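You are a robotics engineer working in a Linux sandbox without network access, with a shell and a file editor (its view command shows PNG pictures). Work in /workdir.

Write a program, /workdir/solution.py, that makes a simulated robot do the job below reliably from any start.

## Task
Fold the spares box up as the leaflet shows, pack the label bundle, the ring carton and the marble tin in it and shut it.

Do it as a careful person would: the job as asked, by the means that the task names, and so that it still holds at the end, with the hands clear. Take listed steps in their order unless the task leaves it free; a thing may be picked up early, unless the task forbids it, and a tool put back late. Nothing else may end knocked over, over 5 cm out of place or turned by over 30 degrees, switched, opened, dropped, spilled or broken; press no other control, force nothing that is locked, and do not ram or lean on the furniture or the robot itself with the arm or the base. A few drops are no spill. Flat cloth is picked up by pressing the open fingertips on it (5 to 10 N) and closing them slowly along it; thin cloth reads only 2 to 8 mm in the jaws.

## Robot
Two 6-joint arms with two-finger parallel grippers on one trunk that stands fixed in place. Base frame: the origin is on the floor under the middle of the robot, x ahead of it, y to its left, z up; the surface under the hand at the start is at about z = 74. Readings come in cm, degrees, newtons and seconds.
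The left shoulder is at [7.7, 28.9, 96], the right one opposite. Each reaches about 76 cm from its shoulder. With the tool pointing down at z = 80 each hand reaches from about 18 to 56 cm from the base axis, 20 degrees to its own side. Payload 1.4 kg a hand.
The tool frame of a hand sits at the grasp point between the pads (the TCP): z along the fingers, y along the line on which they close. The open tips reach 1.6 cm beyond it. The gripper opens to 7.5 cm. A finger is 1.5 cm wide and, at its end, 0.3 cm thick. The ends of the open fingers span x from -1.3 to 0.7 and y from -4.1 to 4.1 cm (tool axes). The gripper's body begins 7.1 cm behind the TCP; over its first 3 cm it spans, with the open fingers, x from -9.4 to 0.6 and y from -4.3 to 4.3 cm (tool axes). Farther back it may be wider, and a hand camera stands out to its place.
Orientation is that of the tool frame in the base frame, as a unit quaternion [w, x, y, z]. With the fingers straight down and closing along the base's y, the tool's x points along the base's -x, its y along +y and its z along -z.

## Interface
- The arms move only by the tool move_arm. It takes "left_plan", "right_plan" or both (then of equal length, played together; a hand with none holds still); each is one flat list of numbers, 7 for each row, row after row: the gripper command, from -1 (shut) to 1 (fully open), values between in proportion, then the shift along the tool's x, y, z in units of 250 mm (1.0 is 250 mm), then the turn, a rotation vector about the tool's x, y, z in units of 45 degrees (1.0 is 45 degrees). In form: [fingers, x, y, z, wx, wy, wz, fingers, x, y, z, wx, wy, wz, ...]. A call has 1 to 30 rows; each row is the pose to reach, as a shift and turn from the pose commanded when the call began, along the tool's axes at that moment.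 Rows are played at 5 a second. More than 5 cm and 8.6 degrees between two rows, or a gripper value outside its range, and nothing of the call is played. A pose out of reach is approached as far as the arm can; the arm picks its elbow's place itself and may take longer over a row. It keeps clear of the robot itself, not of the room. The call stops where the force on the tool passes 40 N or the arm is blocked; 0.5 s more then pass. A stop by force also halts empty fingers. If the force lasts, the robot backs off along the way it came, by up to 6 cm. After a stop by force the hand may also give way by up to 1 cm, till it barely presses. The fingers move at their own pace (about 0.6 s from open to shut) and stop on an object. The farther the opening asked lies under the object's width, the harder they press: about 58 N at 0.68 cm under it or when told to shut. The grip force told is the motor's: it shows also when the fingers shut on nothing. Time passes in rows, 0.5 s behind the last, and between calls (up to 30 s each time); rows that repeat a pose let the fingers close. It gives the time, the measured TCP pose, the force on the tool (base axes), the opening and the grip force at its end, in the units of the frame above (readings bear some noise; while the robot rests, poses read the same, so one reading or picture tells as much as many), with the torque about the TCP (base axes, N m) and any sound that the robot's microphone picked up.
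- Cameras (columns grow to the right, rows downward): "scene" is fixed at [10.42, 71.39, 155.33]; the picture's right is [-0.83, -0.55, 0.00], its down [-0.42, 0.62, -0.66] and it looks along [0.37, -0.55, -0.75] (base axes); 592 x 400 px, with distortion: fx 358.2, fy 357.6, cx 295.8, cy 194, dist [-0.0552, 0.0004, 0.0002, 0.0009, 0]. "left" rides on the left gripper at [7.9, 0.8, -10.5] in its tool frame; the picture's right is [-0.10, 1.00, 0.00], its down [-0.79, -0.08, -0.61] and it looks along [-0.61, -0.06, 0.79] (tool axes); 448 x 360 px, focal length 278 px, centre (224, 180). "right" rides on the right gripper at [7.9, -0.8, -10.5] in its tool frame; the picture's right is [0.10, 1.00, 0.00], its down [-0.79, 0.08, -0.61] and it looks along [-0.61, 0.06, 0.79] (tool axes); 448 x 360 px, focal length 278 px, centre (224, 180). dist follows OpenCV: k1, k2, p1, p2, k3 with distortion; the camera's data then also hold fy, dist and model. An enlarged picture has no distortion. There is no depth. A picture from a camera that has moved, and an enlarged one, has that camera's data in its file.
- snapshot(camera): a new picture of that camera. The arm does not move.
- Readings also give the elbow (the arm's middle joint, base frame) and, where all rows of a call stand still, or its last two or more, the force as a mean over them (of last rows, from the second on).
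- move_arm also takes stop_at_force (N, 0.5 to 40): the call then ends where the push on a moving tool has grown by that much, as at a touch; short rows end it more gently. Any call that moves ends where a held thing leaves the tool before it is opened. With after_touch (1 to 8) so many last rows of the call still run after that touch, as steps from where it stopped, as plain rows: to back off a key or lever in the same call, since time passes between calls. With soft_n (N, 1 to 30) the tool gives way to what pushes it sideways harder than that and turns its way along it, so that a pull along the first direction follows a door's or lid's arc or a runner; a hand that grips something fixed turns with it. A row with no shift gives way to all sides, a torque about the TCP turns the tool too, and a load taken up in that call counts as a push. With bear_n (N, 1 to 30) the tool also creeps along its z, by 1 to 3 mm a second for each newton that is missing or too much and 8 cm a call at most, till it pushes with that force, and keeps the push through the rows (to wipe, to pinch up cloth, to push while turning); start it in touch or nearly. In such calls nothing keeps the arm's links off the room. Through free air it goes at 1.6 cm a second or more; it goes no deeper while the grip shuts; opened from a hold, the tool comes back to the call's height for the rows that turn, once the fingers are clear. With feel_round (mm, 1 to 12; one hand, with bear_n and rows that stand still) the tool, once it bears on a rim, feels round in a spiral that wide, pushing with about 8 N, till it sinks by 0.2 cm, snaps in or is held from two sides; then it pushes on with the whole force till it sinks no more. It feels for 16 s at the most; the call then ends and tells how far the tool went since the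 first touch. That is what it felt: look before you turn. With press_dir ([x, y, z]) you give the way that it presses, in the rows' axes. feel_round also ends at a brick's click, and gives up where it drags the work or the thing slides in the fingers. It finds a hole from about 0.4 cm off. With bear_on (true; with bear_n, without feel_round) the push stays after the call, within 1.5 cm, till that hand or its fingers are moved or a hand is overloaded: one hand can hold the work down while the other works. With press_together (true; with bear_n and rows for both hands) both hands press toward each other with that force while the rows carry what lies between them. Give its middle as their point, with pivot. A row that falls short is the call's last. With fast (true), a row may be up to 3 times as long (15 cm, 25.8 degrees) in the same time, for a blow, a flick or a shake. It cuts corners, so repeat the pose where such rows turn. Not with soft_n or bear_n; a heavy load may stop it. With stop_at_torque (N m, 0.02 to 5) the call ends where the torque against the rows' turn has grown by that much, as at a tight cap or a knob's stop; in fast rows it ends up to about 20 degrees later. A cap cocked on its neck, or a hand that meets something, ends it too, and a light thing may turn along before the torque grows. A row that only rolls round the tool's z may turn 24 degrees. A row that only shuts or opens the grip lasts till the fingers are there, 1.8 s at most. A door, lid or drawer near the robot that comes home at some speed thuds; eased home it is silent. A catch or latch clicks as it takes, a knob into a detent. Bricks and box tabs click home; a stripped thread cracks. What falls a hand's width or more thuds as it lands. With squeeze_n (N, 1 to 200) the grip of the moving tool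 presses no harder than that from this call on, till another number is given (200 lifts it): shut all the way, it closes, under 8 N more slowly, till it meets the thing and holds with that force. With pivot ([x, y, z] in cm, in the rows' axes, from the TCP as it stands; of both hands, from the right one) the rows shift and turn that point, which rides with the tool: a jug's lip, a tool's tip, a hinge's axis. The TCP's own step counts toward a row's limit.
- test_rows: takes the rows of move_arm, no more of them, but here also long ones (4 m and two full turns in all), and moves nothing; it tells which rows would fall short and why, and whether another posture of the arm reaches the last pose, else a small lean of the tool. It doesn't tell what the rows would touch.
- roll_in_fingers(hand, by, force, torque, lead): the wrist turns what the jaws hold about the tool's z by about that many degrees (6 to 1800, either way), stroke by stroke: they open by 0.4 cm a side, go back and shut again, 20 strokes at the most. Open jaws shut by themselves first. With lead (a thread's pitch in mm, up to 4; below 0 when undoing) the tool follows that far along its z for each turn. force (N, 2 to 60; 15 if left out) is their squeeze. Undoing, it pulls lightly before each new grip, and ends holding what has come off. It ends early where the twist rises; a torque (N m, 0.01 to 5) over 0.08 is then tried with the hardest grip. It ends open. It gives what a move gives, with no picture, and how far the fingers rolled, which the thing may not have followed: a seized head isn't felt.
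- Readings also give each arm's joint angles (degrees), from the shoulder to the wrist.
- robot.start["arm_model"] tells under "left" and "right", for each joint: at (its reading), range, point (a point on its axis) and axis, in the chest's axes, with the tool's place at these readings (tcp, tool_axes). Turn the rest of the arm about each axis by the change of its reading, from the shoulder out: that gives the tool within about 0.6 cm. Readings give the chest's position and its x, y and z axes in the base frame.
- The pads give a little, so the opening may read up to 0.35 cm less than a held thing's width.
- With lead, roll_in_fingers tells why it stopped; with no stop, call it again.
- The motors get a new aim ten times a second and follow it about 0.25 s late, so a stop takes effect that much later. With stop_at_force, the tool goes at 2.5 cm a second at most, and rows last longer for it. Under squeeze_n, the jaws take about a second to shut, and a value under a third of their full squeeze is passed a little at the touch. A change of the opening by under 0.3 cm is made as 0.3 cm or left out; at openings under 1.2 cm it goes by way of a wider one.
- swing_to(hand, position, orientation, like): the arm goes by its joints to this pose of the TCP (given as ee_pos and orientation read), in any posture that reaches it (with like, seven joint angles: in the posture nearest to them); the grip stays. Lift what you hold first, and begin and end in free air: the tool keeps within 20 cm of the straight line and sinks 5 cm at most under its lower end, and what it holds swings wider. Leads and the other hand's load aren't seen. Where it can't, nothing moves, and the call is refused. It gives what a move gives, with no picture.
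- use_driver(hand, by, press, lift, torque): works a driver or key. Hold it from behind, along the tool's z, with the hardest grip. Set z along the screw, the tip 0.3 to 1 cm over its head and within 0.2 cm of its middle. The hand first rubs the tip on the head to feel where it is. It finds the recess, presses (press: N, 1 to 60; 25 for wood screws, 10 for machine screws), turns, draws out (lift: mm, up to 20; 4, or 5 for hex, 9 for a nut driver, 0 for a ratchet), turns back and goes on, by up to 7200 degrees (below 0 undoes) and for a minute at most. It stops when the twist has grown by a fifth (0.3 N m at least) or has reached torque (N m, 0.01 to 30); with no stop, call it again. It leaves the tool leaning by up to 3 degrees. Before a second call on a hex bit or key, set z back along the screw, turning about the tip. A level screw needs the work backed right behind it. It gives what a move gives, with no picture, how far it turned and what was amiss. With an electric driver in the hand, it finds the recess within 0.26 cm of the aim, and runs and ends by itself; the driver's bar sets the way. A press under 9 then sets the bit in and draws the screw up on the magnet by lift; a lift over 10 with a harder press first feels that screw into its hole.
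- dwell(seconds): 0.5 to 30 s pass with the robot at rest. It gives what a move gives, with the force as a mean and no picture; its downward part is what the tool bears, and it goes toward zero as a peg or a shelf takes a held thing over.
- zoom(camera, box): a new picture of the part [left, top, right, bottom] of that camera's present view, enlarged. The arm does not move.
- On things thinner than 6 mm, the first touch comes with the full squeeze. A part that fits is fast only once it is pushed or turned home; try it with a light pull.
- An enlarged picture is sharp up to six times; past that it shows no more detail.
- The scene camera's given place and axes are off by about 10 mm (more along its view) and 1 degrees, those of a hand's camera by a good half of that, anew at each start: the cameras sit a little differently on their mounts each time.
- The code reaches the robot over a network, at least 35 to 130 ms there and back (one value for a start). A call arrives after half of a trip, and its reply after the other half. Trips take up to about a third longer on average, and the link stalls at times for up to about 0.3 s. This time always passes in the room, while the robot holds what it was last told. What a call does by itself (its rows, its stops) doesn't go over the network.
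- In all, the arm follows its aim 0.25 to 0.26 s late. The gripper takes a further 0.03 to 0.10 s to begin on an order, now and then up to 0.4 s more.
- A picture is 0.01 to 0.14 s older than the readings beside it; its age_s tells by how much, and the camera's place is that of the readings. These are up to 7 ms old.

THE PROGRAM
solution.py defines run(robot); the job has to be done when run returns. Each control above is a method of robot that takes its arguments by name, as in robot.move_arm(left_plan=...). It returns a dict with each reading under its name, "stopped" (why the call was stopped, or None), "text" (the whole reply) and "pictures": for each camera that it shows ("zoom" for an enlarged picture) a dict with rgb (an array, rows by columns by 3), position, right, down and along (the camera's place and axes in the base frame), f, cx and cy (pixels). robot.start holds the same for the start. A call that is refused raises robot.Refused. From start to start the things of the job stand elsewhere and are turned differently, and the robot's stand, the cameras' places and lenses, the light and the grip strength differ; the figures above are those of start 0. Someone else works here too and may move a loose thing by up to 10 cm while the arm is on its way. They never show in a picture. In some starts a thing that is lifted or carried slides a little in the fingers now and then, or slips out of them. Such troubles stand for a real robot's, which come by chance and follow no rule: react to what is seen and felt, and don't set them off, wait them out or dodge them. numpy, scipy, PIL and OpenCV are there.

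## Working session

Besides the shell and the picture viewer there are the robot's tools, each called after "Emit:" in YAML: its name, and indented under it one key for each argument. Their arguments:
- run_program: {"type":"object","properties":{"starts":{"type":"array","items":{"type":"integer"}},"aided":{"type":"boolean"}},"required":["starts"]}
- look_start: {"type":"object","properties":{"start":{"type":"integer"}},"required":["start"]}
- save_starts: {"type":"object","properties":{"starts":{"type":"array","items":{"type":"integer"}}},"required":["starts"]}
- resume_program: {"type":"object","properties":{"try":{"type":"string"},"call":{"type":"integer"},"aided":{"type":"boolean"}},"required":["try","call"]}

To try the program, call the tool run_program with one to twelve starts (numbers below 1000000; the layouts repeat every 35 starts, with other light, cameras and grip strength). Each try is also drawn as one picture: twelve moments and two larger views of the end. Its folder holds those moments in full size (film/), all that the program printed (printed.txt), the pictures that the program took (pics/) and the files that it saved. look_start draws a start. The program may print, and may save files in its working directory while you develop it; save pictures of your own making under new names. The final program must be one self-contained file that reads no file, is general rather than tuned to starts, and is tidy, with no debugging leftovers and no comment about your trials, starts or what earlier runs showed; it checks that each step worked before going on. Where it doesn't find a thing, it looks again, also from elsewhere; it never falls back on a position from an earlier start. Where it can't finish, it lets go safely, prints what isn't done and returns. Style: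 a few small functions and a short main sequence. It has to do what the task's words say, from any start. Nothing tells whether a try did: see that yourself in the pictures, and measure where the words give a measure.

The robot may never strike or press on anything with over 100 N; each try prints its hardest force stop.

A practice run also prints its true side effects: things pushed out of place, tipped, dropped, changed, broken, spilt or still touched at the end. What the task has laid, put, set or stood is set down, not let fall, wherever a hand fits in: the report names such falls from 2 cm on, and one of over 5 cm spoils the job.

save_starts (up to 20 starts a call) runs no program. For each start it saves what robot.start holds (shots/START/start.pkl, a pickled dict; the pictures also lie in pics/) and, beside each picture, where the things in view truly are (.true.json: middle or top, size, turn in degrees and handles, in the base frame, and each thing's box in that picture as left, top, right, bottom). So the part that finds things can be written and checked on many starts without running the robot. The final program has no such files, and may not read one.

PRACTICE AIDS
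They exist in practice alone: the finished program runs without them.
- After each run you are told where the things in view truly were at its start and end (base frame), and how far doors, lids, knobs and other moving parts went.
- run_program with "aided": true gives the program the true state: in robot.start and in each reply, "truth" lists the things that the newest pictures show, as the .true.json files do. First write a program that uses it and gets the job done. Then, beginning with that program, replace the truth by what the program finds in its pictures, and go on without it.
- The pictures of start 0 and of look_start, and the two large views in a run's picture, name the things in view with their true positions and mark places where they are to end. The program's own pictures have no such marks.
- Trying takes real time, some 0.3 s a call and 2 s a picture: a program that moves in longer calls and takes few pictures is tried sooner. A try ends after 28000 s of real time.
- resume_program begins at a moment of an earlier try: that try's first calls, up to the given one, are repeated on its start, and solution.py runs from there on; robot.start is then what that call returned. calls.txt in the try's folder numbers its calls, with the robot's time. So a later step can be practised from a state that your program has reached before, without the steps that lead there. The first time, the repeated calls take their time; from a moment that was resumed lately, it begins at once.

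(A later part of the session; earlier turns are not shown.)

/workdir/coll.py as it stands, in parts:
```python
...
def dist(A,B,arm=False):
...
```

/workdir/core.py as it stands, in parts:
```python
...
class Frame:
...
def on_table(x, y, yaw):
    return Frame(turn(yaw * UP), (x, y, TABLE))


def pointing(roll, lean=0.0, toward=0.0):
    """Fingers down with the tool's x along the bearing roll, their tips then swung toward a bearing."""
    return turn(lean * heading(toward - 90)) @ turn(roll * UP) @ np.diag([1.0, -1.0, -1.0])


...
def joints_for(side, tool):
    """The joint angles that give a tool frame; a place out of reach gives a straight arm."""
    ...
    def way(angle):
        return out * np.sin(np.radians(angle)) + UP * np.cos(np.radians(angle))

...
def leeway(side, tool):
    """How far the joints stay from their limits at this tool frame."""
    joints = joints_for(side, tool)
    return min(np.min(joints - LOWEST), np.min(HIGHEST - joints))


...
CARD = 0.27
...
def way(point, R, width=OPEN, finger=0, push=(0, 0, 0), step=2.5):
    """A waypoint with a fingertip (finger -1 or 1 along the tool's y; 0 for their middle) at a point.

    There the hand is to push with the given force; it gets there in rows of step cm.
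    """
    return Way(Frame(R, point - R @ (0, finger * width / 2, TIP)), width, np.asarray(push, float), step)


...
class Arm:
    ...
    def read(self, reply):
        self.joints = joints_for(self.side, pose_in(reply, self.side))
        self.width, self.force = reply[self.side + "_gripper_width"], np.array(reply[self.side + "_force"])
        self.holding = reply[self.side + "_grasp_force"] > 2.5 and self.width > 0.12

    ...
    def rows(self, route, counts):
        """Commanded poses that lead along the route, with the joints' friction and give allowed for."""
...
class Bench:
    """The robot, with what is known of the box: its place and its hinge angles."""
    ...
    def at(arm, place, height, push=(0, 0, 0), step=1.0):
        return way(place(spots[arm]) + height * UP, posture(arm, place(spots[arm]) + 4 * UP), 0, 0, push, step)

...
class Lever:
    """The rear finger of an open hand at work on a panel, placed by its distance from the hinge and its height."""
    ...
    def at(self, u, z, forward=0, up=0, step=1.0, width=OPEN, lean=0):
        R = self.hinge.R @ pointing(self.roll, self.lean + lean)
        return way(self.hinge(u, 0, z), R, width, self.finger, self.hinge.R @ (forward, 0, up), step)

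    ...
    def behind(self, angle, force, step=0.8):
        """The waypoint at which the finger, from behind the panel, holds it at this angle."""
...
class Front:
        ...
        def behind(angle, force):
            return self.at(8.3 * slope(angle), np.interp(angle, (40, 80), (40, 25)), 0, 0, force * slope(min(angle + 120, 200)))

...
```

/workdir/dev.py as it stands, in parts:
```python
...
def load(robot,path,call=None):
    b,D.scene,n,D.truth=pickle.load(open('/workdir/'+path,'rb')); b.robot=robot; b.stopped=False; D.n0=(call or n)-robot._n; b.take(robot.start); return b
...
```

```bash
cd /workdir; sed -n '/CK fold_ears/,/^231 survey/p' runs/114_start12/log.txt | cut -c1-135; echo; sed -n '/CK fold_ears/,/^205 survey/p' runs/114_start17/log.txt | cut -c1-135; echo;  sed -n '/CK fold_ears/,/^331 survey/p' runs/114_start10/log.txt | cut -c1-135; for s in 1 2; do sed -n '/CK fold_ears/,/survey/p' runs/114_start$s/log.txt | cut -c1-135 | grep -E 'pry|raise'; done
```

```text
CK fold_ears 205
207 come_in l -3.0,1.7,0.0 e-0.5,0.2,-0.2 F-1,5,24 w0.0 
208 come_in r -2.3,-15.7,3.5 e-0.3,-0.1,-0.4 F-0,-1,2 w5.0 
209 meet_edge r -2.4,-16.7,0.3 e-0.4,-0.2,-0.2 F1,1,8 w7.4 
210 meet_edge r -2.2,-15.2,0.6 e-0.2,1.0,0.2 F-2,-5,3 w7.5 
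211 meet_edge r -2.2,-14.7,0.6 e-0.2,0.4,0.5 F-3,-13,6 w7.5 
212 pry r -2.1,-13.8,4.4 e-0.1,0.4,0.5 F1,-11,0 w7.5 iw=14 wt=15 fw=6
213 pry r -2.0,-7.9,7.6 e0.0,5.0,1.4 F-1,-4,0 w7.5 iw=13 wt=87
214 pry r -2.1,-8.9,4.7 e-0.1,-0.2,-0.3 F-4,-5,0 w7.5 fw=-0 wt=42 iw=1
215 pry r -2.2,-15.8,2.9 e-0.2,0.1,-0.2 F4,3,-2 w7.5 iw=-1 wt=32
217 raise_wal r -2.2,-6.3,8.4 e-0.2,1.0,0.1 F-3,-3,-0 w0.0 iw=1 wt=42
218 raise_wal r -1.8,-16.4,9.2 e0.2,0.5,0.2 F-1,1,-2 w0.0 [38.8,15.5 3] 
219 let_go l -2.1,13.7,11.0 e-0.0,0.1,-0.0 F2,0,-1 w0.0 r -1.8,-16.7,10.7 e-0.0,-0.3,-0.3 F-0,0,-2 w0.0 
222 survey m637 38.2,14.8,3.3 inner=1(-1) front=0(+7) top=42(-17)
224 come_in l -3.3,1.8,0.0 e-0.8,0.3,-0.2 F-1,6,26 w0.0 
226 raise_wal r -2.3,-6.2,8.4 e-0.3,1.1,0.1 F-4,-3,1 w0.0 
227 raise_wal r -1.7,-16.3,9.2 e0.3,0.6,0.2 F-1,2,-1 w0.0 [38.9,15.4 3] 
228 let_go l -2.4,13.7,11.1 e0.0,0.1,0.1 F3,1,-0 w0.0 r -1.8,-16.6,10.6 e-0.1,-0.2,-0.4 F-1,-0,-2 w0.0 
231 survey m603 38.2,14.8,3.3 inner=1(-1) front=0(+7) top=42(-16)

CK fold_ears 163
165 come_in l -3.6,1.7,0.2 e-1.1,0.2,-0.1 F-2,5,26 w0.0 [38.1,15.4 2] 
166 come_in r -2.4,-15.7,3.6 e-0.4,-0.0,-0.2 F1,0,0 w5.0 
167 meet_edge r -2.5,-16.6,0.2 e-0.5,-0.2,-0.3 F-0,0,8 w7.5 
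168 meet_edge r -2.4,-15.2,0.4 e-0.4,1.0,0.2 F-3,-5,3 w7.5 
169 meet_edge r -2.5,-14.9,0.3 e-0.5,0.3,0.4 F-3,-14,5 w7.5 
170 pry r -2.4,-13.9,4.1 e-0.4,0.5,0.4 F1,-12,0 w7.5 iw=14 wt=15 fw=6
171 pry r -2.1,-6.8,7.5 e-0.1,6.1,1.5 F-1,-1,-2 w7.5 fw=1 wt=40 iw=1
172 pry r -2.3,-7.7,4.6 e-0.3,-0.1,-0.4 F-5,-5,-0 w7.5 
173 pry r -2.3,-15.8,2.8 e-0.3,0.2,-0.2 F3,2,-1 w7.5 iw=-0 wt=29
175 raise_wal r -2.3,-6.2,8.3 e-0.3,1.1,0.0 F-3,-4,-0 w0.0 [38.2,15.4 2] wt=40 iw=2
176 raise_wal r -1.8,-16.7,9.1 e0.2,0.2,0.1 F-1,-0,-2 w0.0 
177 let_go l -2.7,13.6,10.6 e0.2,0.0,-0.4 F2,1,-1 w0.0 r -1.8,-16.9,10.7 e-0.0,-0.2,-0.3 F0,0,-2 w0.0 [38.2,15.3 2] 
180 survey m569 38.0,14.9,1.0 front=0(+8) top=40(-32) inner=2(+2)
182 come_in l -3.5,1.6,0.2 e-1.0,0.1,-0.1 F-2,6,26 w0.0 
183 come_in r -2.6,-15.4,3.7 e-0.6,0.2,-0.1 F-0,0,2 w5.0 
184 meet_edge r -2.6,-16.8,0.2 e-0.6,-0.3,-0.3 F-1,1,8 w7.5 
185 meet_edge r -1.4,-13.3,0.8 e0.6,2.9,0.5 F-3,-4,1 w7.5 
186 meet_edge r -1.7,-9.7,0.8 e0.3,3.5,0.9 F-1,-7,3 w7.5 fw=3 wt=64 iw=6
187 pry r -1.7,-4.2,5.9 e0.3,4.8,2.1 F-1,-6,-3 w7.5 iw=3 wt=39 fw=90 lfe=95 rfe=94
188 pry r -1.8,-5.7,4.6 e0.2,-0.6,-0.4 F-4,-7,0 w7.5 fw=73 lfe=86 rfe=87
189 pry r -2.1,-15.1,2.9 e-0.1,-0.0,-0.2 F2,4,-1 w7.5 fw=44 lfe=84
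190 meet_edge r -2.4,-15.3,0.2 e-0.4,-0.3,-0.3 F-0,-0,7 w7.5 fw=13
191 meet_edge r -2.1,-12.0,0.7 e-0.1,2.8,0.4 F-3,-2,-0 w7.5 fw=28
192 meet_edge r -1.7,-8.4,1.2 e0.3,3.6,1.3 F-3,-8,4 w7.5 wt=52 iw=5
193 pry r -1.8,-4.1,5.2 e0.2,3.6,0.9 F-4,-10,-6 w7.5 iw=1 wt=30 fw=91 lfe=96 ls=80 rfe=97
194 pry r -1.8,-5.5,4.5 e0.2,-0.5,-0.5 F-4,-5,1 w7.5 fw=76 lfe=86 rfe=88
195 pry r -2.3,-13.7,2.6 e-0.3,-0.1,-0.4 F3,3,-1 w7.5 fw=48 lfe=84
196 meet_edge r -2.2,-13.8,0.2 e-0.2,-0.3,-0.3 F-0,-0,7 w7.5 wt=40 iw=3 fw=23
197 meet_edge r -2.2,-9.8,1.0 e-0.2,3.4,0.8 F-4,-4,3 w7.5 fw=35 wt=56 iw=5
198 meet_edge r -2.1,-6.0,2.1 e-0.1,3.7,2.2 F-2,-9,10 w7.5 fw=60 wt=50
199 pry r -2.1,-3.9,3.9 e-0.1,1.5,-1.3 F-1,-13,-7 w7.5 wt=32 iw=1 fw=92 lfe=98 rfe=100
200 pry r -2.1,-5.6,4.3 e-0.1,-0.8,-0.7 F-5,-5,0 w7.5 fw=75 lfe=86 rfe=88
201 pry r -2.1,-12.1,2.5 e-0.1,0.0,-0.3 F2,4,-1 w7.5 fw=50 lfe=84
202 let_go l -3.1,13.8,12.0 e-0.1,0.3,0.0 F2,2,0 w0.0 r -2.3,-16.7,11.9 e-0.1,0.0,-0.1 F4,3,1 w7.5 
NOTE broken off
205 survey m581 38.0,14.9,1.0 front=50(+2) top=32(-6) inner=1(+0)

CK fold_ears 297
299 come_in l -3.4,1.9,0.0 e-0.9,0.4,-0.3 F-2,5,24 w0.0 
300 come_in r -2.2,-15.8,3.6 e-0.2,-0.2,-0.3 F-0,-0,1 w5.0 
301 meet_edge r -2.4,-16.8,0.2 e-0.4,-0.3,-0.3 F0,2,7 w7.5 
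302 meet_edge r -2.3,-15.0,0.4 e-0.3,1.2,0.2 F-4,-5,4 w7.5 
303 meet_edge r -2.4,-14.8,0.3 e-0.4,0.3,0.4 F-3,-13,5 w7.5 
304 pry r -2.3,-13.7,4.2 e-0.3,0.5,0.5 F0,-11,0 w7.5 iw=14 wt=14 fw=7
305 pry r -1.6,-6.2,7.8 e0.4,6.7,1.8 F-0,-1,-1 w7.5 fw=1 wt=-0 iw=-0
306 pry r -2.2,-6.9,4.8 e-0.2,0.0,-0.2 F-4,-4,1 w7.5 
307 pry r -2.0,-16.2,2.7 e0.0,-0.2,-0.4 F4,3,-1 w7.5 [37.7,15.1 3] 
309 raise_wal r -2.3,-6.4,8.5 e-0.3,0.9,0.2 F-4,-3,-0 w0.0 
310 raise_wal r -1.6,-16.6,9.1 e0.4,0.3,0.1 F-1,-0,-2 w0.0 [37.8,15.1 3] 
311 let_go l -2.3,13.5,11.1 e0.1,-0.1,0.1 F2,1,-1 w0.0 r -1.6,-16.9,10.6 e0.1,-0.3,-0.4 F0,-0,-2 w0.0 
314 survey m460 38.8,14.8,3.3 front=1(+0) inner=-0(+0) top=-0(-2)
316 come_in l -3.2,1.9,0.0 e-0.7,0.4,-0.3 F-2,6,26 w0.0 
317 come_in r -2.2,-15.8,3.6 e-0.2,-0.1,-0.2 F1,-1,0 w5.0 
318 meet_edge r -2.4,-16.8,0.2 e-0.4,-0.3,-0.4 F0,1,8 w7.5 
319 meet_edge r -2.2,-14.9,0.5 e-0.2,1.4,0.2 F-4,-6,3 w7.5 
320 meet_edge r -2.3,-14.6,0.3 e-0.3,0.3,0.4 F-2,-13,5 w7.5 
321 pry r -2.2,-13.5,4.3 e-0.2,0.5,0.5 F0,-12,1 w7.5 iw=14 wt=16 fw=7
322 pry r -2.0,-8.9,6.7 e-0.0,3.8,0.8 F-2,-5,-0 w7.5 wt=63 fw=17
323 pry r -2.1,-10.8,4.6 e-0.1,-1.0,-0.4 F-3,-4,0 w7.5 iw=9 wt=51 fw=12
324 pry r -2.1,-15.9,2.6 e-0.1,-0.2,-0.4 F4,3,-1 w7.5 iw=3 wt=30 fw=6
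326 raise_wal r -2.0,-7.1,8.2 e-0.0,0.2,-0.1 F-2,-4,0 w0.0 [37.8,15.0 3] iw=7 wt=51 fw=72
327 raise_wal r -1.6,-16.6,9.2 e0.4,0.3,0.2 F2,0,-2 w0.0 iw=3 wt=30 fw=33
328 let_go l -2.0,13.6,11.1 e0.2,-0.1,0.1 F2,1,-1 w0.0 r -1.7,-16.9,10.5 e-0.1,-0.3,-0.5 F0,1,-2 w0.0 
331 survey m510 38.8,14.8,3.3 front=33(+2) inner=3(-1) top=30(-5)
201 pry r -2.4,-13.8,4.1 e-0.4,0.4,0.3 F-1,-12,0 w7.5 iw=13 wt=14 fw=6
202 pry r -2.3,-7.0,7.3 e-0.3,5.9,1.4 F-1,-1,-3 w7.5 fw=1 wt=21 iw=-1
203 pry r -2.1,-7.9,4.8 e-0.1,-0.0,-0.2 F-4,-4,1 w7.5 
204 pry r -2.3,-16.1,2.9 e-0.3,-0.1,-0.2 F4,2,-2 w7.5 
206 raise_wal r -2.0,-7.1,8.3 e0.0,0.2,0.0 F-2,-5,2 w0.0 iw=6 wt=38 fw=79 ls=80 lfe=87 rfe=88
207 raise_wal r -1.8,-16.6,9.1 e0.2,0.3,0.1 F-0,0,-1 w0.0 iw=1 wt=23 lfe=80 fw=37 rfe=86
213 pry r -2.3,-14.0,3.9 e-0.3,0.4,0.4 F0,-11,0 w7.5 iw=13 wt=14 fw=6
214 pry r -2.1,-7.1,7.4 e-0.1,6.0,1.6 F-0,-1,-0 w7.5 fw=-0 wt=24 iw=-1
215 pry r -2.0,-8.0,4.7 e0.0,-0.1,-0.3 F-4,-5,-0 w7.5 
216 pry r -2.3,-16.3,2.8 e-0.3,-0.1,-0.2 F4,3,-1 w7.5 
218 raise_wal r -2.0,-7.3,8.2 e-0.0,0.1,-0.1 F-3,-5,0 w0.0 iw=6 wt=42 fw=78 ls=80 lfe=87 rfe=87
219 raise_wal r -1.7,-16.6,9.0 e0.3,0.3,0.0 F-1,0,-1 w0.0 [38.3,15.1 2] iw=2 wt=25 fw=36 lfe=79 rfe=84
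```

```bash
cd /workdir; sed -n '/CK set_up/,/^128 survey/p' runs/114_start12/log.txt | cut -c1-125; sed -n '/CK set_up/,/^169 survey/p' runs/114_start10/log.txt | cut -c1-125 | head -14; sed -n '/CK set_up/,/survey/p' runs/114_start17/log.txt | cut -c1-125 | head -9
```

```text
CK set_up 72
74 come_in l 5.1,2.1,0.2 e-0.9,-0.4,-0.1 F2,1,20 w0.0 
75 come_in r -12.2,-4.7,3.5 e-0.2,-0.2,-0.4 F0,-0,1 w5.0 
76 meet_edge r -12.9,-4.7,0.8 e-0.1,-0.2,0.3 F1,-0,9 w7.5 
77 meet_edge r -11.3,-4.8,0.9 e1.1,-0.3,0.1 F-5,-4,4 w7.5 
78 meet_edge r -10.9,-4.8,0.8 e0.4,-0.3,0.3 F-10,-5,5 w7.5 
79 pry r -10.0,-5.6,1.8 e0.7,-1.1,-0.6 F-9,-1,-4 w7.5 [38.6,13.4 -1] ls=9
80 pry r -3.0,-4.6,5.5 e6.4,-0.1,2.0 F-0,-2,-2 w7.5 [38.8,13.3 0] ls=0
81 pry r -3.8,-4.5,4.7 e-0.0,-0.0,-0.3 F-3,-5,1 w7.5 
82 pry r -11.6,-4.5,2.8 e0.0,0.0,-0.2 F2,6,-0 w7.5 
83 meet_edge r -11.7,-4.8,0.8 e-0.2,-0.3,0.3 F1,0,9 w7.5 
84 meet_edge r -10.1,-4.7,0.9 e1.1,-0.2,0.1 F-5,-4,4 w7.5 
85 meet_edge r -9.9,-4.7,0.8 e0.2,-0.2,0.3 F-10,-4,5 w7.5 
86 pry r -9.0,-5.7,2.1 e0.7,-1.2,-0.3 F-8,0,-3 w7.5 [39.3,13.0 3] ls=12
87 pry r -2.3,-4.8,5.1 e6.1,-0.3,1.7 F-1,0,-1 w7.5 [39.6,12.9 5] ls=0
88 pry r -3.1,-4.4,4.8 e0.0,0.1,-0.2 F-3,-6,0 w7.5 
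89 pry r -10.7,-4.6,2.9 e-0.1,-0.1,-0.3 F1,5,-1 w7.5 
90 meet_edge r -10.7,-4.7,0.7 e-0.2,-0.2,0.2 F1,0,9 w7.5 
91 meet_edge r -9.1,-4.7,0.9 e1.1,-0.2,0.2 F-5,-5,3 w7.5 
92 meet_edge r -8.9,-4.7,0.7 e0.2,-0.2,0.3 F-10,-5,5 w7.5 
93 pry r -7.9,-5.7,2.0 e0.7,-1.2,-0.4 F-9,-2,-3 w7.5 [40.2,12.6 8] ls=12
94 pry r -1.0,-4.9,5.0 e6.3,-0.4,1.6 F-1,-1,-1 w7.5 [40.5,12.5 9] ls=0
95 pry r -2.1,-4.6,4.8 e-0.2,-0.1,-0.2 F-2,-5,0 w7.5 
96 pry r -9.6,-4.5,3.0 e-0.0,-0.0,-0.1 F2,5,-1 w7.5 
97 let_go l 5.9,13.3,12.0 e-0.0,-0.1,-0.0 F4,2,-2 w0.0 r -6.3,-17.7,12.1 e-0.0,-0.3,0.1 F2,3,0 w7.5 
NOTE broken off
100 survey m819 39.9,11.9,10.1 e--=0(+4) s-=0(+1) e-+=0(+0)
102 come_in l 4.8,2.4,0.0 e-1.2,-0.1,-0.3 F2,2,21 w0.0 
103 come_in r -12.2,-4.7,3.5 e-0.2,-0.2,-0.3 F1,0,1 w5.1 
104 meet_edge r -13.1,-4.8,0.7 e-0.3,-0.3,0.1 F0,0,9 w7.4 [40.5,12.4 9] 
105 meet_edge r -11.3,-4.7,0.9 e1.2,-0.2,0.2 F-6,-5,3 w7.5 
106 meet_edge r -11.1,-4.8,0.7 e0.2,-0.3,0.3 F-12,-3,5 w7.5 
107 pry r -10.6,-5.3,1.8 e0.3,-0.8,-0.5 F-10,-2,-3 w7.5 [40.7,12.3 11] ls=11
108 pry r -3.6,-4.0,6.0 e6.3,0.5,2.7 F-1,-1,-2 w7.5 [40.9,12.2 12] ls=1
109 pry r -4.4,-4.4,4.8 e-0.0,0.1,-0.2 F-5,-3,-0 w7.5 
110 pry r -12.4,-4.7,2.8 e-0.2,-0.2,-0.3 F3,4,-1 w7.5 
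111 meet_edge r -12.3,-4.7,0.6 e-0.2,-0.2,0.1 F1,1,10 w7.4 
112 meet_edge r -10.7,-4.7,0.8 e1.1,-0.2,0.1 F-7,-4,3 w7.5 
113 meet_edge r -10.5,-4.7,0.7 e0.1,-0.2,0.3 F-12,-3,5 w7.5 
114 pry r -9.8,-5.4,1.9 e0.4,-0.9,-0.4 F-9,-1,-4 w7.5 [41.3,12.1 14] ls=12
115 pry r -9.0,-5.8,3.3 e0.2,-1.3,-0.1 F-10,-2,-1 w7.5 [41.5,12.0 15] ls=29
116 pry r -8.2,-5.7,4.4 e0.1,-1.2,0.1 F-12,-5,2 w7.5 ls=45
117 pry r -11.3,-4.6,2.7 e-0.1,-0.1,-0.1 F3,4,-1 w7.5 ls=19
118 fold r -6.8,-4.3,4.8 e0.5,0.2,0.2 F-7,-4,-1 w3.1 [41.5,11.9 15] ls=92
119 fold r -4.6,-4.3,4.3 e0.5,0.2,0.0 F-3,1,2 w3.1 ls=123
120 fold r -3.8,-4.1,3.5 e-0.2,0.4,0.5 F-2,4,11 w2.8 ls=142 lfe=-12 lbe=-12
121 fold r -3.7,-4.1,3.0 e-0.3,0.4,0.8 F-3,4,14 w2.5 ls=148 lfe=-30 lbe=-30
122 fold r -3.6,-4.1,2.8 e-0.1,0.4,0.6 F-4,1,11 w2.4 ls=151 lfe=-45 lbe=-45
wait ls=157 lfe=-63 lbe=-63
124 fold r -7.4,-4.6,4.7 e-0.1,-0.1,0.2 F-1,-1,-1 w3.0 ls=90 lfe=-31 lbe=-31
125 let_go l 6.5,12.0,9.9 e0.0,-0.2,0.2 F3,0,-1 w0.0 r -9.5,-15.8,9.4 e-0.2,-0.2,-0.0 F3,2,-1 w3.0 ls=88
128 survey m610 40.9,11.3,15.8 e--=-31(-2) s-=88(+2) e-+=-31(+4)
CK set_up 141
143 come_in l 5.6,2.4,0.1 e-0.4,-0.1,-0.2 F2,2,20 w0.0 [36.6,14.5 -1] 
144 come_in r -12.1,-4.7,3.6 e-0.1,-0.2,-0.3 F1,-0,2 w5.0 
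145 meet_edge r -12.3,-4.8,0.5 e0.5,-0.3,-0.0 F-1,-1,7 w7.5 
146 meet_edge r -11.5,-4.8,0.5 e0.3,-0.3,0.0 F-8,-5,3 w7.5 
147 meet_edge r -11.4,-4.9,0.5 e0.1,-0.4,0.3 F-10,-3,6 w7.5 
148 pry r -10.3,-6.1,1.5 e0.9,-1.6,-0.6 F-8,-1,-4 w7.5 [37.2,14.1 3] ls=8
149 pry r -3.2,-4.9,4.3 e6.4,-0.4,1.1 F-0,1,-1 w7.5 [37.5,14.0 4] ls=0
150 pry r -4.0,-4.6,4.8 e0.1,-0.1,-0.3 F-4,-6,1 w7.5 
151 pry r -11.8,-4.6,2.7 e0.1,-0.1,-0.4 F2,5,-1 w7.5 
152 meet_edge r -11.9,-4.9,0.5 e-0.1,-0.4,-0.0 F1,1,9 w7.5 
153 meet_edge r -10.5,-4.8,0.6 e0.9,-0.3,0.1 F-6,-6,4 w7.5 
154 meet_edge r -10.3,-4.8,0.5 e0.2,-0.3,0.2 F-11,-5,6 w7.5 
155 pry r -9.2,-5.9,1.7 e0.8,-1.4,-0.4 F-8,-3,-2 w7.5 [38.1,13.6 7] ls=10
CK set_up 72
74 come_in l 5.2,2.2,0.1 e-0.8,-0.3,-0.1 F2,0,20 w0.0 
75 come_in r -12.3,-5.0,3.5 e-0.3,-0.5,-0.3 F0,-0,1 w5.0 
76 meet_edge r -13.0,-5.0,0.5 e-0.2,-0.5,-0.0 F1,-1,9 w7.5 
77 meet_edge r -11.7,-5.0,0.6 e0.8,-0.5,0.1 F-5,-3,3 w7.5 
78 meet_edge r -11.5,-5.0,0.5 e0.2,-0.5,0.3 F-10,-5,6 w7.5 
79 pry r -10.8,-5.6,1.7 e0.5,-1.1,-0.4 F-8,2,-3 w7.5 [38.5,14.7 -1] ls=11
80 pry r -9.7,-6.7,2.4 e0.4,-2.2,-0.8 F-11,-2,-3 w7.5 [39.1,14.4 2] ls=19
81 pry r -8.6,-6.6,4.2 e0.2,-2.1,0.2 F-10,-4,2 w7.5 [39.1,14.4 3] ls=43
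```

```bash
cd /workdir; cat coll.py; cat > t32.py <<'E'
import sys,pickle,itertools,copy; sys.path.insert(0,'/workdir')
from core import *
import coll
np.set_printoptions(precision=1,suppress=True)
st=pickle.load(open('shots/0/start.pkl','rb'))
class Rb: start=st
b=Bench(Rb); b.box=on_table(37.5,15,0)
def cmd(arm,w):
    a=copy.copy(arm); a.goal=w; a.joints=joints_for(a.side,w.tool); a.command=w.tool; a.slack=np.zeros(6)
    return a.rows([w],[1])[-1]
def parts(arm,w):
    p,wd=cmd(arm,w); return coll.parts(arm.side,p.t,p.R,wd)
def pry(y):
    L=Lever(b,b.right,('side',-1),y,5.3,-90,5.3,10.5); out=[]
    for ang in (20,42):
        c,s=np.cos(np.radians(ang)),np.sin(np.radians(ang)); up=4
        out.append(parts(b.right,L.at(0.8-5.3*c,5.3*s,10.5*c+up*s,up*c-7*s)))
    return out
L=Lever(b,b.right,('side',-1),-4.5,5.3,-90,5.3,10.5); fold=[parts(b.right,L.behind(a,9)) for a in (85,120,159)]
P={dy:pry(2.5-dy) for dy in (0,2,3.5,7)}
res=[]
for x,roll,lean,tw in itertools.product((7,),(170,200,230,260),(15,25,35),(180,205,230,255)):
    w=way(b.box(x,2.5,CARD),pointing(roll,lean,tw),0,push=(-5,0,-18))
    lw=min(leeway('left',w.tool),leeway('left',cmd(b.left,w)[0]))
    if lw<8: continue
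    A=parts(b.left,w)
    res.append((x,roll,lean,tw,round(lw),'fold %.1f'%min(coll.dist(A,f)[0] for f in fold),[round(float(min(coll.dist(A,f)[0] for f in P[dy])),1) for dy in P]))
    print(*res[-1])
E
time python3 t32.py
```

```text
import numpy as np
from kin import *
from scipy.spatial import cKDTree
def _box(x,y,z,d=0.7):
    g=[np.linspace(a,b,max(2,int((b-a)/d)+2)) for a,b in (x,y,z)]
    return np.stack(np.meshgrid(*g),-1).reshape(-1,3)
def _cyl(a,b,r,d=0.8):
    a,b=np.array(a,float),np.array(b,float); z=(b-a)/np.linalg.norm(b-a); x=np.cross(z,[0.3,0.5,0.81]); x/=np.linalg.norm(x); y=np.cross(z,x)
    t=np.linspace(0,2*np.pi,int(6.3*r/d)+3,endpoint=False); s=np.linspace(0,1,int(np.linalg.norm(b-a)/d)+2)
    return (a+s[:,None,None]*(b-a)+r*(np.cos(t)[None,:,None]*x+np.sin(t)[None,:,None]*y)).reshape(-1,3)
H=[0,1,2.5,4.5,6,7,7.6]; XB=[-.7,-1.9,-3.2,-5,-7,-9.6,-9.6]; TH=[.25,.42,.7,1.5,2.1,2.4,2.4]
def finger(w,s):
    P=[]
    for h in np.linspace(0,7.6,20):
        xs=np.linspace(np.interp(h,H,XB),0.6,int((0.6-np.interp(h,H,XB))/0.5)+2)
        for y in (0,np.interp(h,H,TH)): P+=[(x,s*(w/2+y),1.6-h) for x in xs]
    return np.array(P)
_c={}
def hand(w):
    w=round(w*4)/4
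    if w not in _c: _c[w]=dict(fp=finger(w,1),fm=finger(w,-1),body=np.vstack([_box((-9.5,.6),(-4.3,4.3),(-8.7,-7.1)),_box((-9.6,.6),(-2.4-w/2,2.4+w/2),(-7.1,-6)),_cyl((-4.43,0,-8.7),(-4.43,0,-18.5),2.9),_box((-9.5,-7.3),(-1.7,1.7),(-11,-8.7))]),
        cam=np.vstack([_box((7.2,10.2),(-2,2),(-13.4,-10.4)),_cyl((-1.5,0,-12),(8,0,-12),.5)]))
    return _c[w]
def parts(h,p,R,w):
    out={k:v@R.T+p for k,v in hand(w).items()}
    q=ik(h,p,R)
    if q is not None:
        _,_,ax,pt=fk(h,q); n=-np.cross(ax[1],(pt[4]-pt[3])/L3)
        out['wrist']=np.vstack([_cyl(pt[4]+2*n,pt[4]+8*n,3.1),_cyl(pt[3]-3.5*ax[1],pt[3]+3.5*ax[1],3.3),_cyl(pt[3],pt[4]+5*n,3.2),_cyl(pt[3],pt[3]+3*n,3.2)])
        out['fore']=_cyl(pt[2]+[0,0,2],pt[3],4.4,1.5)
    return out
ARM=('wrist','fore'); PAD=2.0
def dist(A,B,arm=False):
    best=(99,)
    for k,a in A.items():
        t=cKDTree(a)
        for l,b in B.items():
            if arm and not (k in ARM or l in ARM): continue
            d=t.query(b,distance_upper_bound=best[0]+PAD+.1)[0].min()-PAD*(k in ARM or l in ARM)
            if d<best[0]: best=(d,k,l)
    return best
def split(h,p,R,w):
    P=parts(h,p,R,w); return np.vstack([v for k,v in P.items() if k not in ARM]),np.vstack([v for k,v in P.items() if k in ARM])
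def trees(L):
    return [cKDTree(np.unique((np.vstack([x[i] for x in L])/.5).round(),axis=0)*.5) for i in (0,1)]
def gap(T,X,top=6,arm=False):
    return min(top,*[T[i].query(X[j][::3],distance_upper_bound=top+PAD)[0].min()-PAD*(i or j) for i in (0,1) for j in (0,1) if i or j or not arm])
7 170 15 180 13 fold -1.9 [-1.8, -1.8, -1.9, -1.8]
7 170 15 205 20 fold -1.8 [-1.6, -1.8, -1.8, -1.8]
7 170 15 230 29 fold -1.2 [-0.4, -1.4, -1.7, -0.8]
7 170 15 255 39 fold -0.7 [0.1, -0.5, -1.4, -0.1]
7 170 25 230 19 fold -1.1 [-0.3, -1.8, -1.8, -0.7]
7 170 25 255 38 fold 0.5 [0.2, -0.6, -1.0, 1.1]
7 170 35 255 35 fold 1.6 [2.3, -0.6, -0.5, 2.1]
7 200 15 180 16 fold -1.8 [-1.7, -1.9, -1.8, -1.6]
7 200 15 205 21 fold -1.5 [-0.7, -1.8, -1.8, -0.8]
7 200 15 230 31 fold -0.4 [0.1, -0.9, -1.5, 0.1]
7 200 15 255 40 fold 0.1 [0.0, -0.6, -1.2, 0.2]
7 200 25 230 20 fold -0.0 [0.1, -1.7, -1.8, 0.5]
7 200 25 255 39 fold 0.7 [0.1, -0.6, -0.6, 1.1]
7 200 35 255 35 fold 2.4 [0.1, -0.3, 0.1, 3.0]
7 230 15 180 20 fold -1.4 [-0.5, -1.5, -1.8, -0.7]
7 230 15 205 25 fold -0.3 [0.6, -1.1, -1.5, 0.2]
7 230 15 230 33 fold 0.2 [0.1, -0.5, -0.9, 0.1]
7 230 15 255 41 fold 0.1 [0.1, -0.7, -0.9, 0.0]
7 230 25 205 9 fold -0.5 [0.2, -1.7, -1.9, -0.4]
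7 230 25 230 24 fold 1.2 [1.6, -1.0, -0.9, 1.6]
7 230 25 255 41 fold 0.5 [0.1, -0.3, 0.1, 0.5]
7 230 35 230 12 fold 1.8 [1.3, -1.7, -1.2, 1.9]
7 230 35 255 38 fold 1.9 [0.1, 0.1, 0.6, 2.2]
7 260 15 180 24 fold -0.5 [0.4, -0.6, -1.2, -0.0]
7 260 15 205 28 fold 0.3 [1.3, -0.6, -1.1, 0.9]
7 260 15 230 33 fold 1.0 [1.9, -0.7, -0.8, 1.5]
7 260 15 255 33 fold 0.5 [1.4, -1.2, -1.1, 0.2]
7 260 25 205 14 fold 0.4 [0.9, -1.8, -1.6, 0.8]
7 260 25 230 28 fold 2.1 [2.7, -0.4, -0.1, 2.5]
7 260 25 255 38 fold 1.8 [2.5, -0.3, 0.2, 1.4]
7 260 35 230 17 fold 2.3 [2.8, -0.7, -0.2, 2.8]
7 260 35 255 41 fold 3.7 [3.7, 0.9, 1.5, 3.4]
real	0m2.374s
user	0m2.371s
sys	0m0.068s
```

```bash
cd /workdir; python3 - <<'E'
s=open('t32.py').read()
s=s[:s.index('L=Lever(b,b.right,(\'side\',-1),-4.5')]
s+='''
for al in (-4.5,-3,-1.5):
    L=Lever(b,b.right,('side',-1),al,5.3,-90,5.3,10.5); print(al,[round(leeway('right',cmd(b.right,w)[0])) for w in (L.at(-6.4,0),L.at(-5.3,0,10.5),L.at(-3,3.6,10.5,-2),L.at(-3.3,8,width=3))])
P=pry(-4.5); res=[]
for x,dy,roll,lean,tw in itertools.product((7,),(0,1.5,3),(170,200,230,260,280),(15,25,35,42),(180,205,230,255,275)):
    w=way(b.box(x,-4.5+dy,CARD),pointing(roll,lean,tw),0,push=(-5,0,-18))
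    lw=min(leeway('left',w.tool),leeway('left',cmd(b.left,w)[0]))
    if lw<8: continue
    A=parts(b.left,w); d=min(coll.dist(A,f) for f in P)
    res.append((round(float(d[0]),1),dy,roll,lean,tw,round(lw),d[1:]))
for dy in (0,1.5,3):
    for r in sorted([r for r in res if r[1]==dy])[::-1][:5]: print(*r)
'''
open('t32.py','w').write(s)
E
time python3 t32.py
```

```text
-4.5 [38, 42, 36, 25]
-3 [35, 38, 31, 21]
-1.5 [30, 29, 21, 16]
0.9 0 260 42 255 35 ('fore', 'wrist')
0.7 0 280 42 255 15 ('fore', 'wrist')
0.2 0 230 42 255 42 ('cam', 'fm')
0.1 0 230 42 275 47 ('cam', 'fm')
-0.0 0 260 42 275 28 ('fore', 'wrist')
1.8 1.5 260 42 255 38 ('fore', 'wrist')
1.7 1.5 280 42 255 18 ('fore', 'wrist')
1.0 1.5 260 35 255 34 ('fore', 'wrist')
0.9 1.5 280 35 255 14 ('fore', 'wrist')
0.7 1.5 230 42 255 41 ('cam', 'fm')
2.7 3 280 42 255 20 ('fore', 'wrist')
2.7 3 260 42 255 40 ('fore', 'wrist')
2.0 3 260 35 255 37 ('fore', 'wrist')
1.9 3 280 42 275 14 ('fore', 'wrist')
1.8 3 280 35 255 16 ('fore', 'wrist')
real	0m2.550s
user	0m2.650s
sys	0m0.064s
```

```bash
cd /workdir; python3 - <<'E'
s=open('t32.py').read()
s=s[:s.index('for al in')]
s+='''
for hx,hy,roll,lean,tw in ((6,2.5,260,32,255),(7,1.5,260,42,255),(7,1.5,260,42,262),(7,1.5,260,42,248),(7,1.5,260,38,255),(6.5,1.5,260,42,255),(7,2.5,260,42,255)):
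    w=way(b.box(hx,hy,CARD),pointing(roll,lean,tw),0,push=(-5,0,-18)); A=parts(b.left,w); o=[]
    for al in (-4.5,-2.5,-1.5,-0.5,0.5):
        L=Lever(b,b.right,('side',-1),al,5.3,-90,5.3,10.5); fold=[parts(b.right,L.behind(a,9)) for a in (85,120,159)]
        o.append('%.1f/%.1f'%(min(coll.dist(A,f)[0] for f in pry(al)),min(coll.dist(A,f)[0] for f in fold)))
    print(hx,hy,roll,lean,tw,round(leeway('left',cmd(b.left,w)[0])),*o)
'''
open('t32.py','w').write(s)
E
time python3 t32.py; grep -E "find label|target" runs/114_start0/log.txt | head -12; grep -E "find|target" runs/114_start10/log.txt | head -40; grep -B6 -A3 STUCK runs/114_start2/log.txt | cut -c1-150
```

```text
6 2.5 260 32 255 42 2.0/2.2 1.4/2.0 1.3/1.1 0.7/0.2 0.6/2.4
7 1.5 260 42 255 39 4.1/4.1 2.8/2.3 1.9/1.5 1.1/0.7 0.8/2.7
7 1.5 260 42 262 45 3.1/3.4 2.4/2.6 2.1/1.7 1.2/0.8 0.9/2.6
7 1.5 260 42 248 31 4.1/3.6 2.4/1.9 1.5/1.0 0.7/0.2 0.5/2.5
7 1.5 260 38 255 41 3.5/3.7 2.5/2.0 1.6/1.2 0.8/0.4 0.6/2.5
6.5 1.5 260 42 255 40 3.7/4.1 2.8/2.4 2.0/1.5 1.1/0.7 0.8/2.7
7 2.5 260 42 255 38 4.5/4.6 3.3/2.9 2.5/2.0 1.6/1.2 1.3/3.2
  find label None true 62.3,-26.2,74.9,152.0,0.0
  find label 62.8,-27.1,147.9 true 62.3,-26.2,74.9,152.0,0.0
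  target 61.8,-27.1
  find label 62.2,-27.3,-27.4 true 62.3,-26.2,74.9,152.0,0.0
  find label None true 62.3,-26.2,74.9,152.0,0.0
  find label 62.7,-27.2,147.5 true 62.3,-26.2,74.9,152.0,0.0
  target 61.7,-27.2
  find label 62.2,-27.3,152.9 true 62.3,-26.2,74.9,152.0,0.0
  find label None true 62.3,-26.2,74.9,152.0,0.0
  find label 62.8,-27.3,147.7 true 62.3,-26.2,74.9,152.0,0.0
  target 61.8,-27.3
  find label 62.4,-27.4,-26.7 true 62.3,-26.2,74.9,152.0,0.0
  find marbl 22.0,-13.1,-30.0 true 22.3,-12.8,75.0,153.0,0.0
  target 23.0,-13.1
  find marbl 22.4,-12.9,30.0 true 22.3,-12.8,75.0,153.0,0.0
  find marbl 22.1,-13.3,15.0 true 22.3,-12.8,75.0,153.0,0.0
  target 23.1,-13.3
  find marbl 22.4,-12.9,-45.0 true 22.3,-12.8,75.0,153.0,0.0
  find marbl 22.5,-13.3,60.0 true 22.7,-12.9,75.0,153.0,0.0
  target 23.5,-13.3
  find marbl 22.8,-12.9,105.0 true 22.7,-12.9,75.0,153.0,0.0
  find marbl 23.2,-13.5,-30.0 true 23.4,-13.1,75.0,153.0,0.0
  find ring  None true 53.7,4.1,75.0,-112.0,0.0
  find ring  53.7,3.6,70.3 true 53.7,4.1,75.0,-112.0,0.0
  target 57.7,-11.4
  find ring  53.6,4.1,69.1 true 53.7,4.1,75.0,-112.0,0.0
  find ring  None true 58.3,-11.8,75.0,-97.0,0.0
  find ring  58.4,-12.1,83.8 true 58.3,-11.8,75.0,-97.0,0.0
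  target 57.4,-13.1
  find ring  58.4,-12.2,83.7 true 58.3,-11.8,75.0,-97.0,0.0
  find ring  None true 58.0,-12.4,75.0,-97.0,0.0
  find ring  58.1,-12.7,83.5 true 58.0,-12.4,75.0,-97.0,0.0
  target 57.1,-13.7
  find ring  58.3,-12.7,83.0 true 58.0,-12.4,75.0,-97.0,0.0
  find ring  None true 57.7,-12.8,75.0,-97.0,0.0
  find ring  57.9,-13.2,83.4 true 57.7,-12.8,75.0,-97.0,0.0
  find label 48.3,-7.7,28.5 true 48.7,-7.5,74.9,27.0,0.0
  target 47.3,-10.7
  find label 48.9,-7.7,26.9 true 48.7,-7.5,74.9,27.0,0.0
  find label 47.5,-11.2,26.9 true 47.5,-10.6,74.9,26.0,0.0
268 roll r -3.0,-7.6,0.6 e-1.0,-1.4,-2.4 F-2,-2,2 w4.2 fw=89 iw=66 wt=91
269 roll r -3.0,-7.4,0.6 e-1.0,-0.7,-1.6 F-2,-2,2 w3.2 
270 roll r -2.8,-7.5,0.7 e-0.8,-0.1,-1.0 F-2,-1,1 w2.1 iw=77 wt=87
271 square_up r -2.9,-7.8,0.8 e-0.9,-0.3,-0.2 F-2,-3,2 w0.9 [38.3,15.1 1] fw=90 iw=109 wt=72 ls=88 rs=88
272 square_up r -2.9,-7.9,0.8 e-0.9,-0.3,-0.2 F-5,-9,0 w0.9 iw=105 wt=75
273 square_up r -2.9,-7.9,1.0 e-0.9,-0.3,-0.0 F-6,-10,1 w0.9 [38.4,15.1 1 T1] 
STUCK stopped in row 2 (left hand): the force on the tool passed its limit at 40 N (the readings are from after the stop); the commanded pose is now t
SOUND heard: click, click
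275 recover l -3.0,1.3,11.7 e-0.3,-0.0,-0.3 F1,1,-1 w0.0 r -2.8,-8.2,12.3 e-0.1,-0.1,0.3 F-1,-1,-1 w2.7 [38.4,15.1 1] wt=80 iw=99
278 let_go l -2.5,13.7,11.8 e0.0,0.2,-0.2 F1,0,-0 w0.0 r -3.1,-17.3,12.4 e-0.2,-0.2,-0.0 F3,3,0 w2.7 
real	0m1.408s
user	0m1.550s
sys	0m0.024s
```

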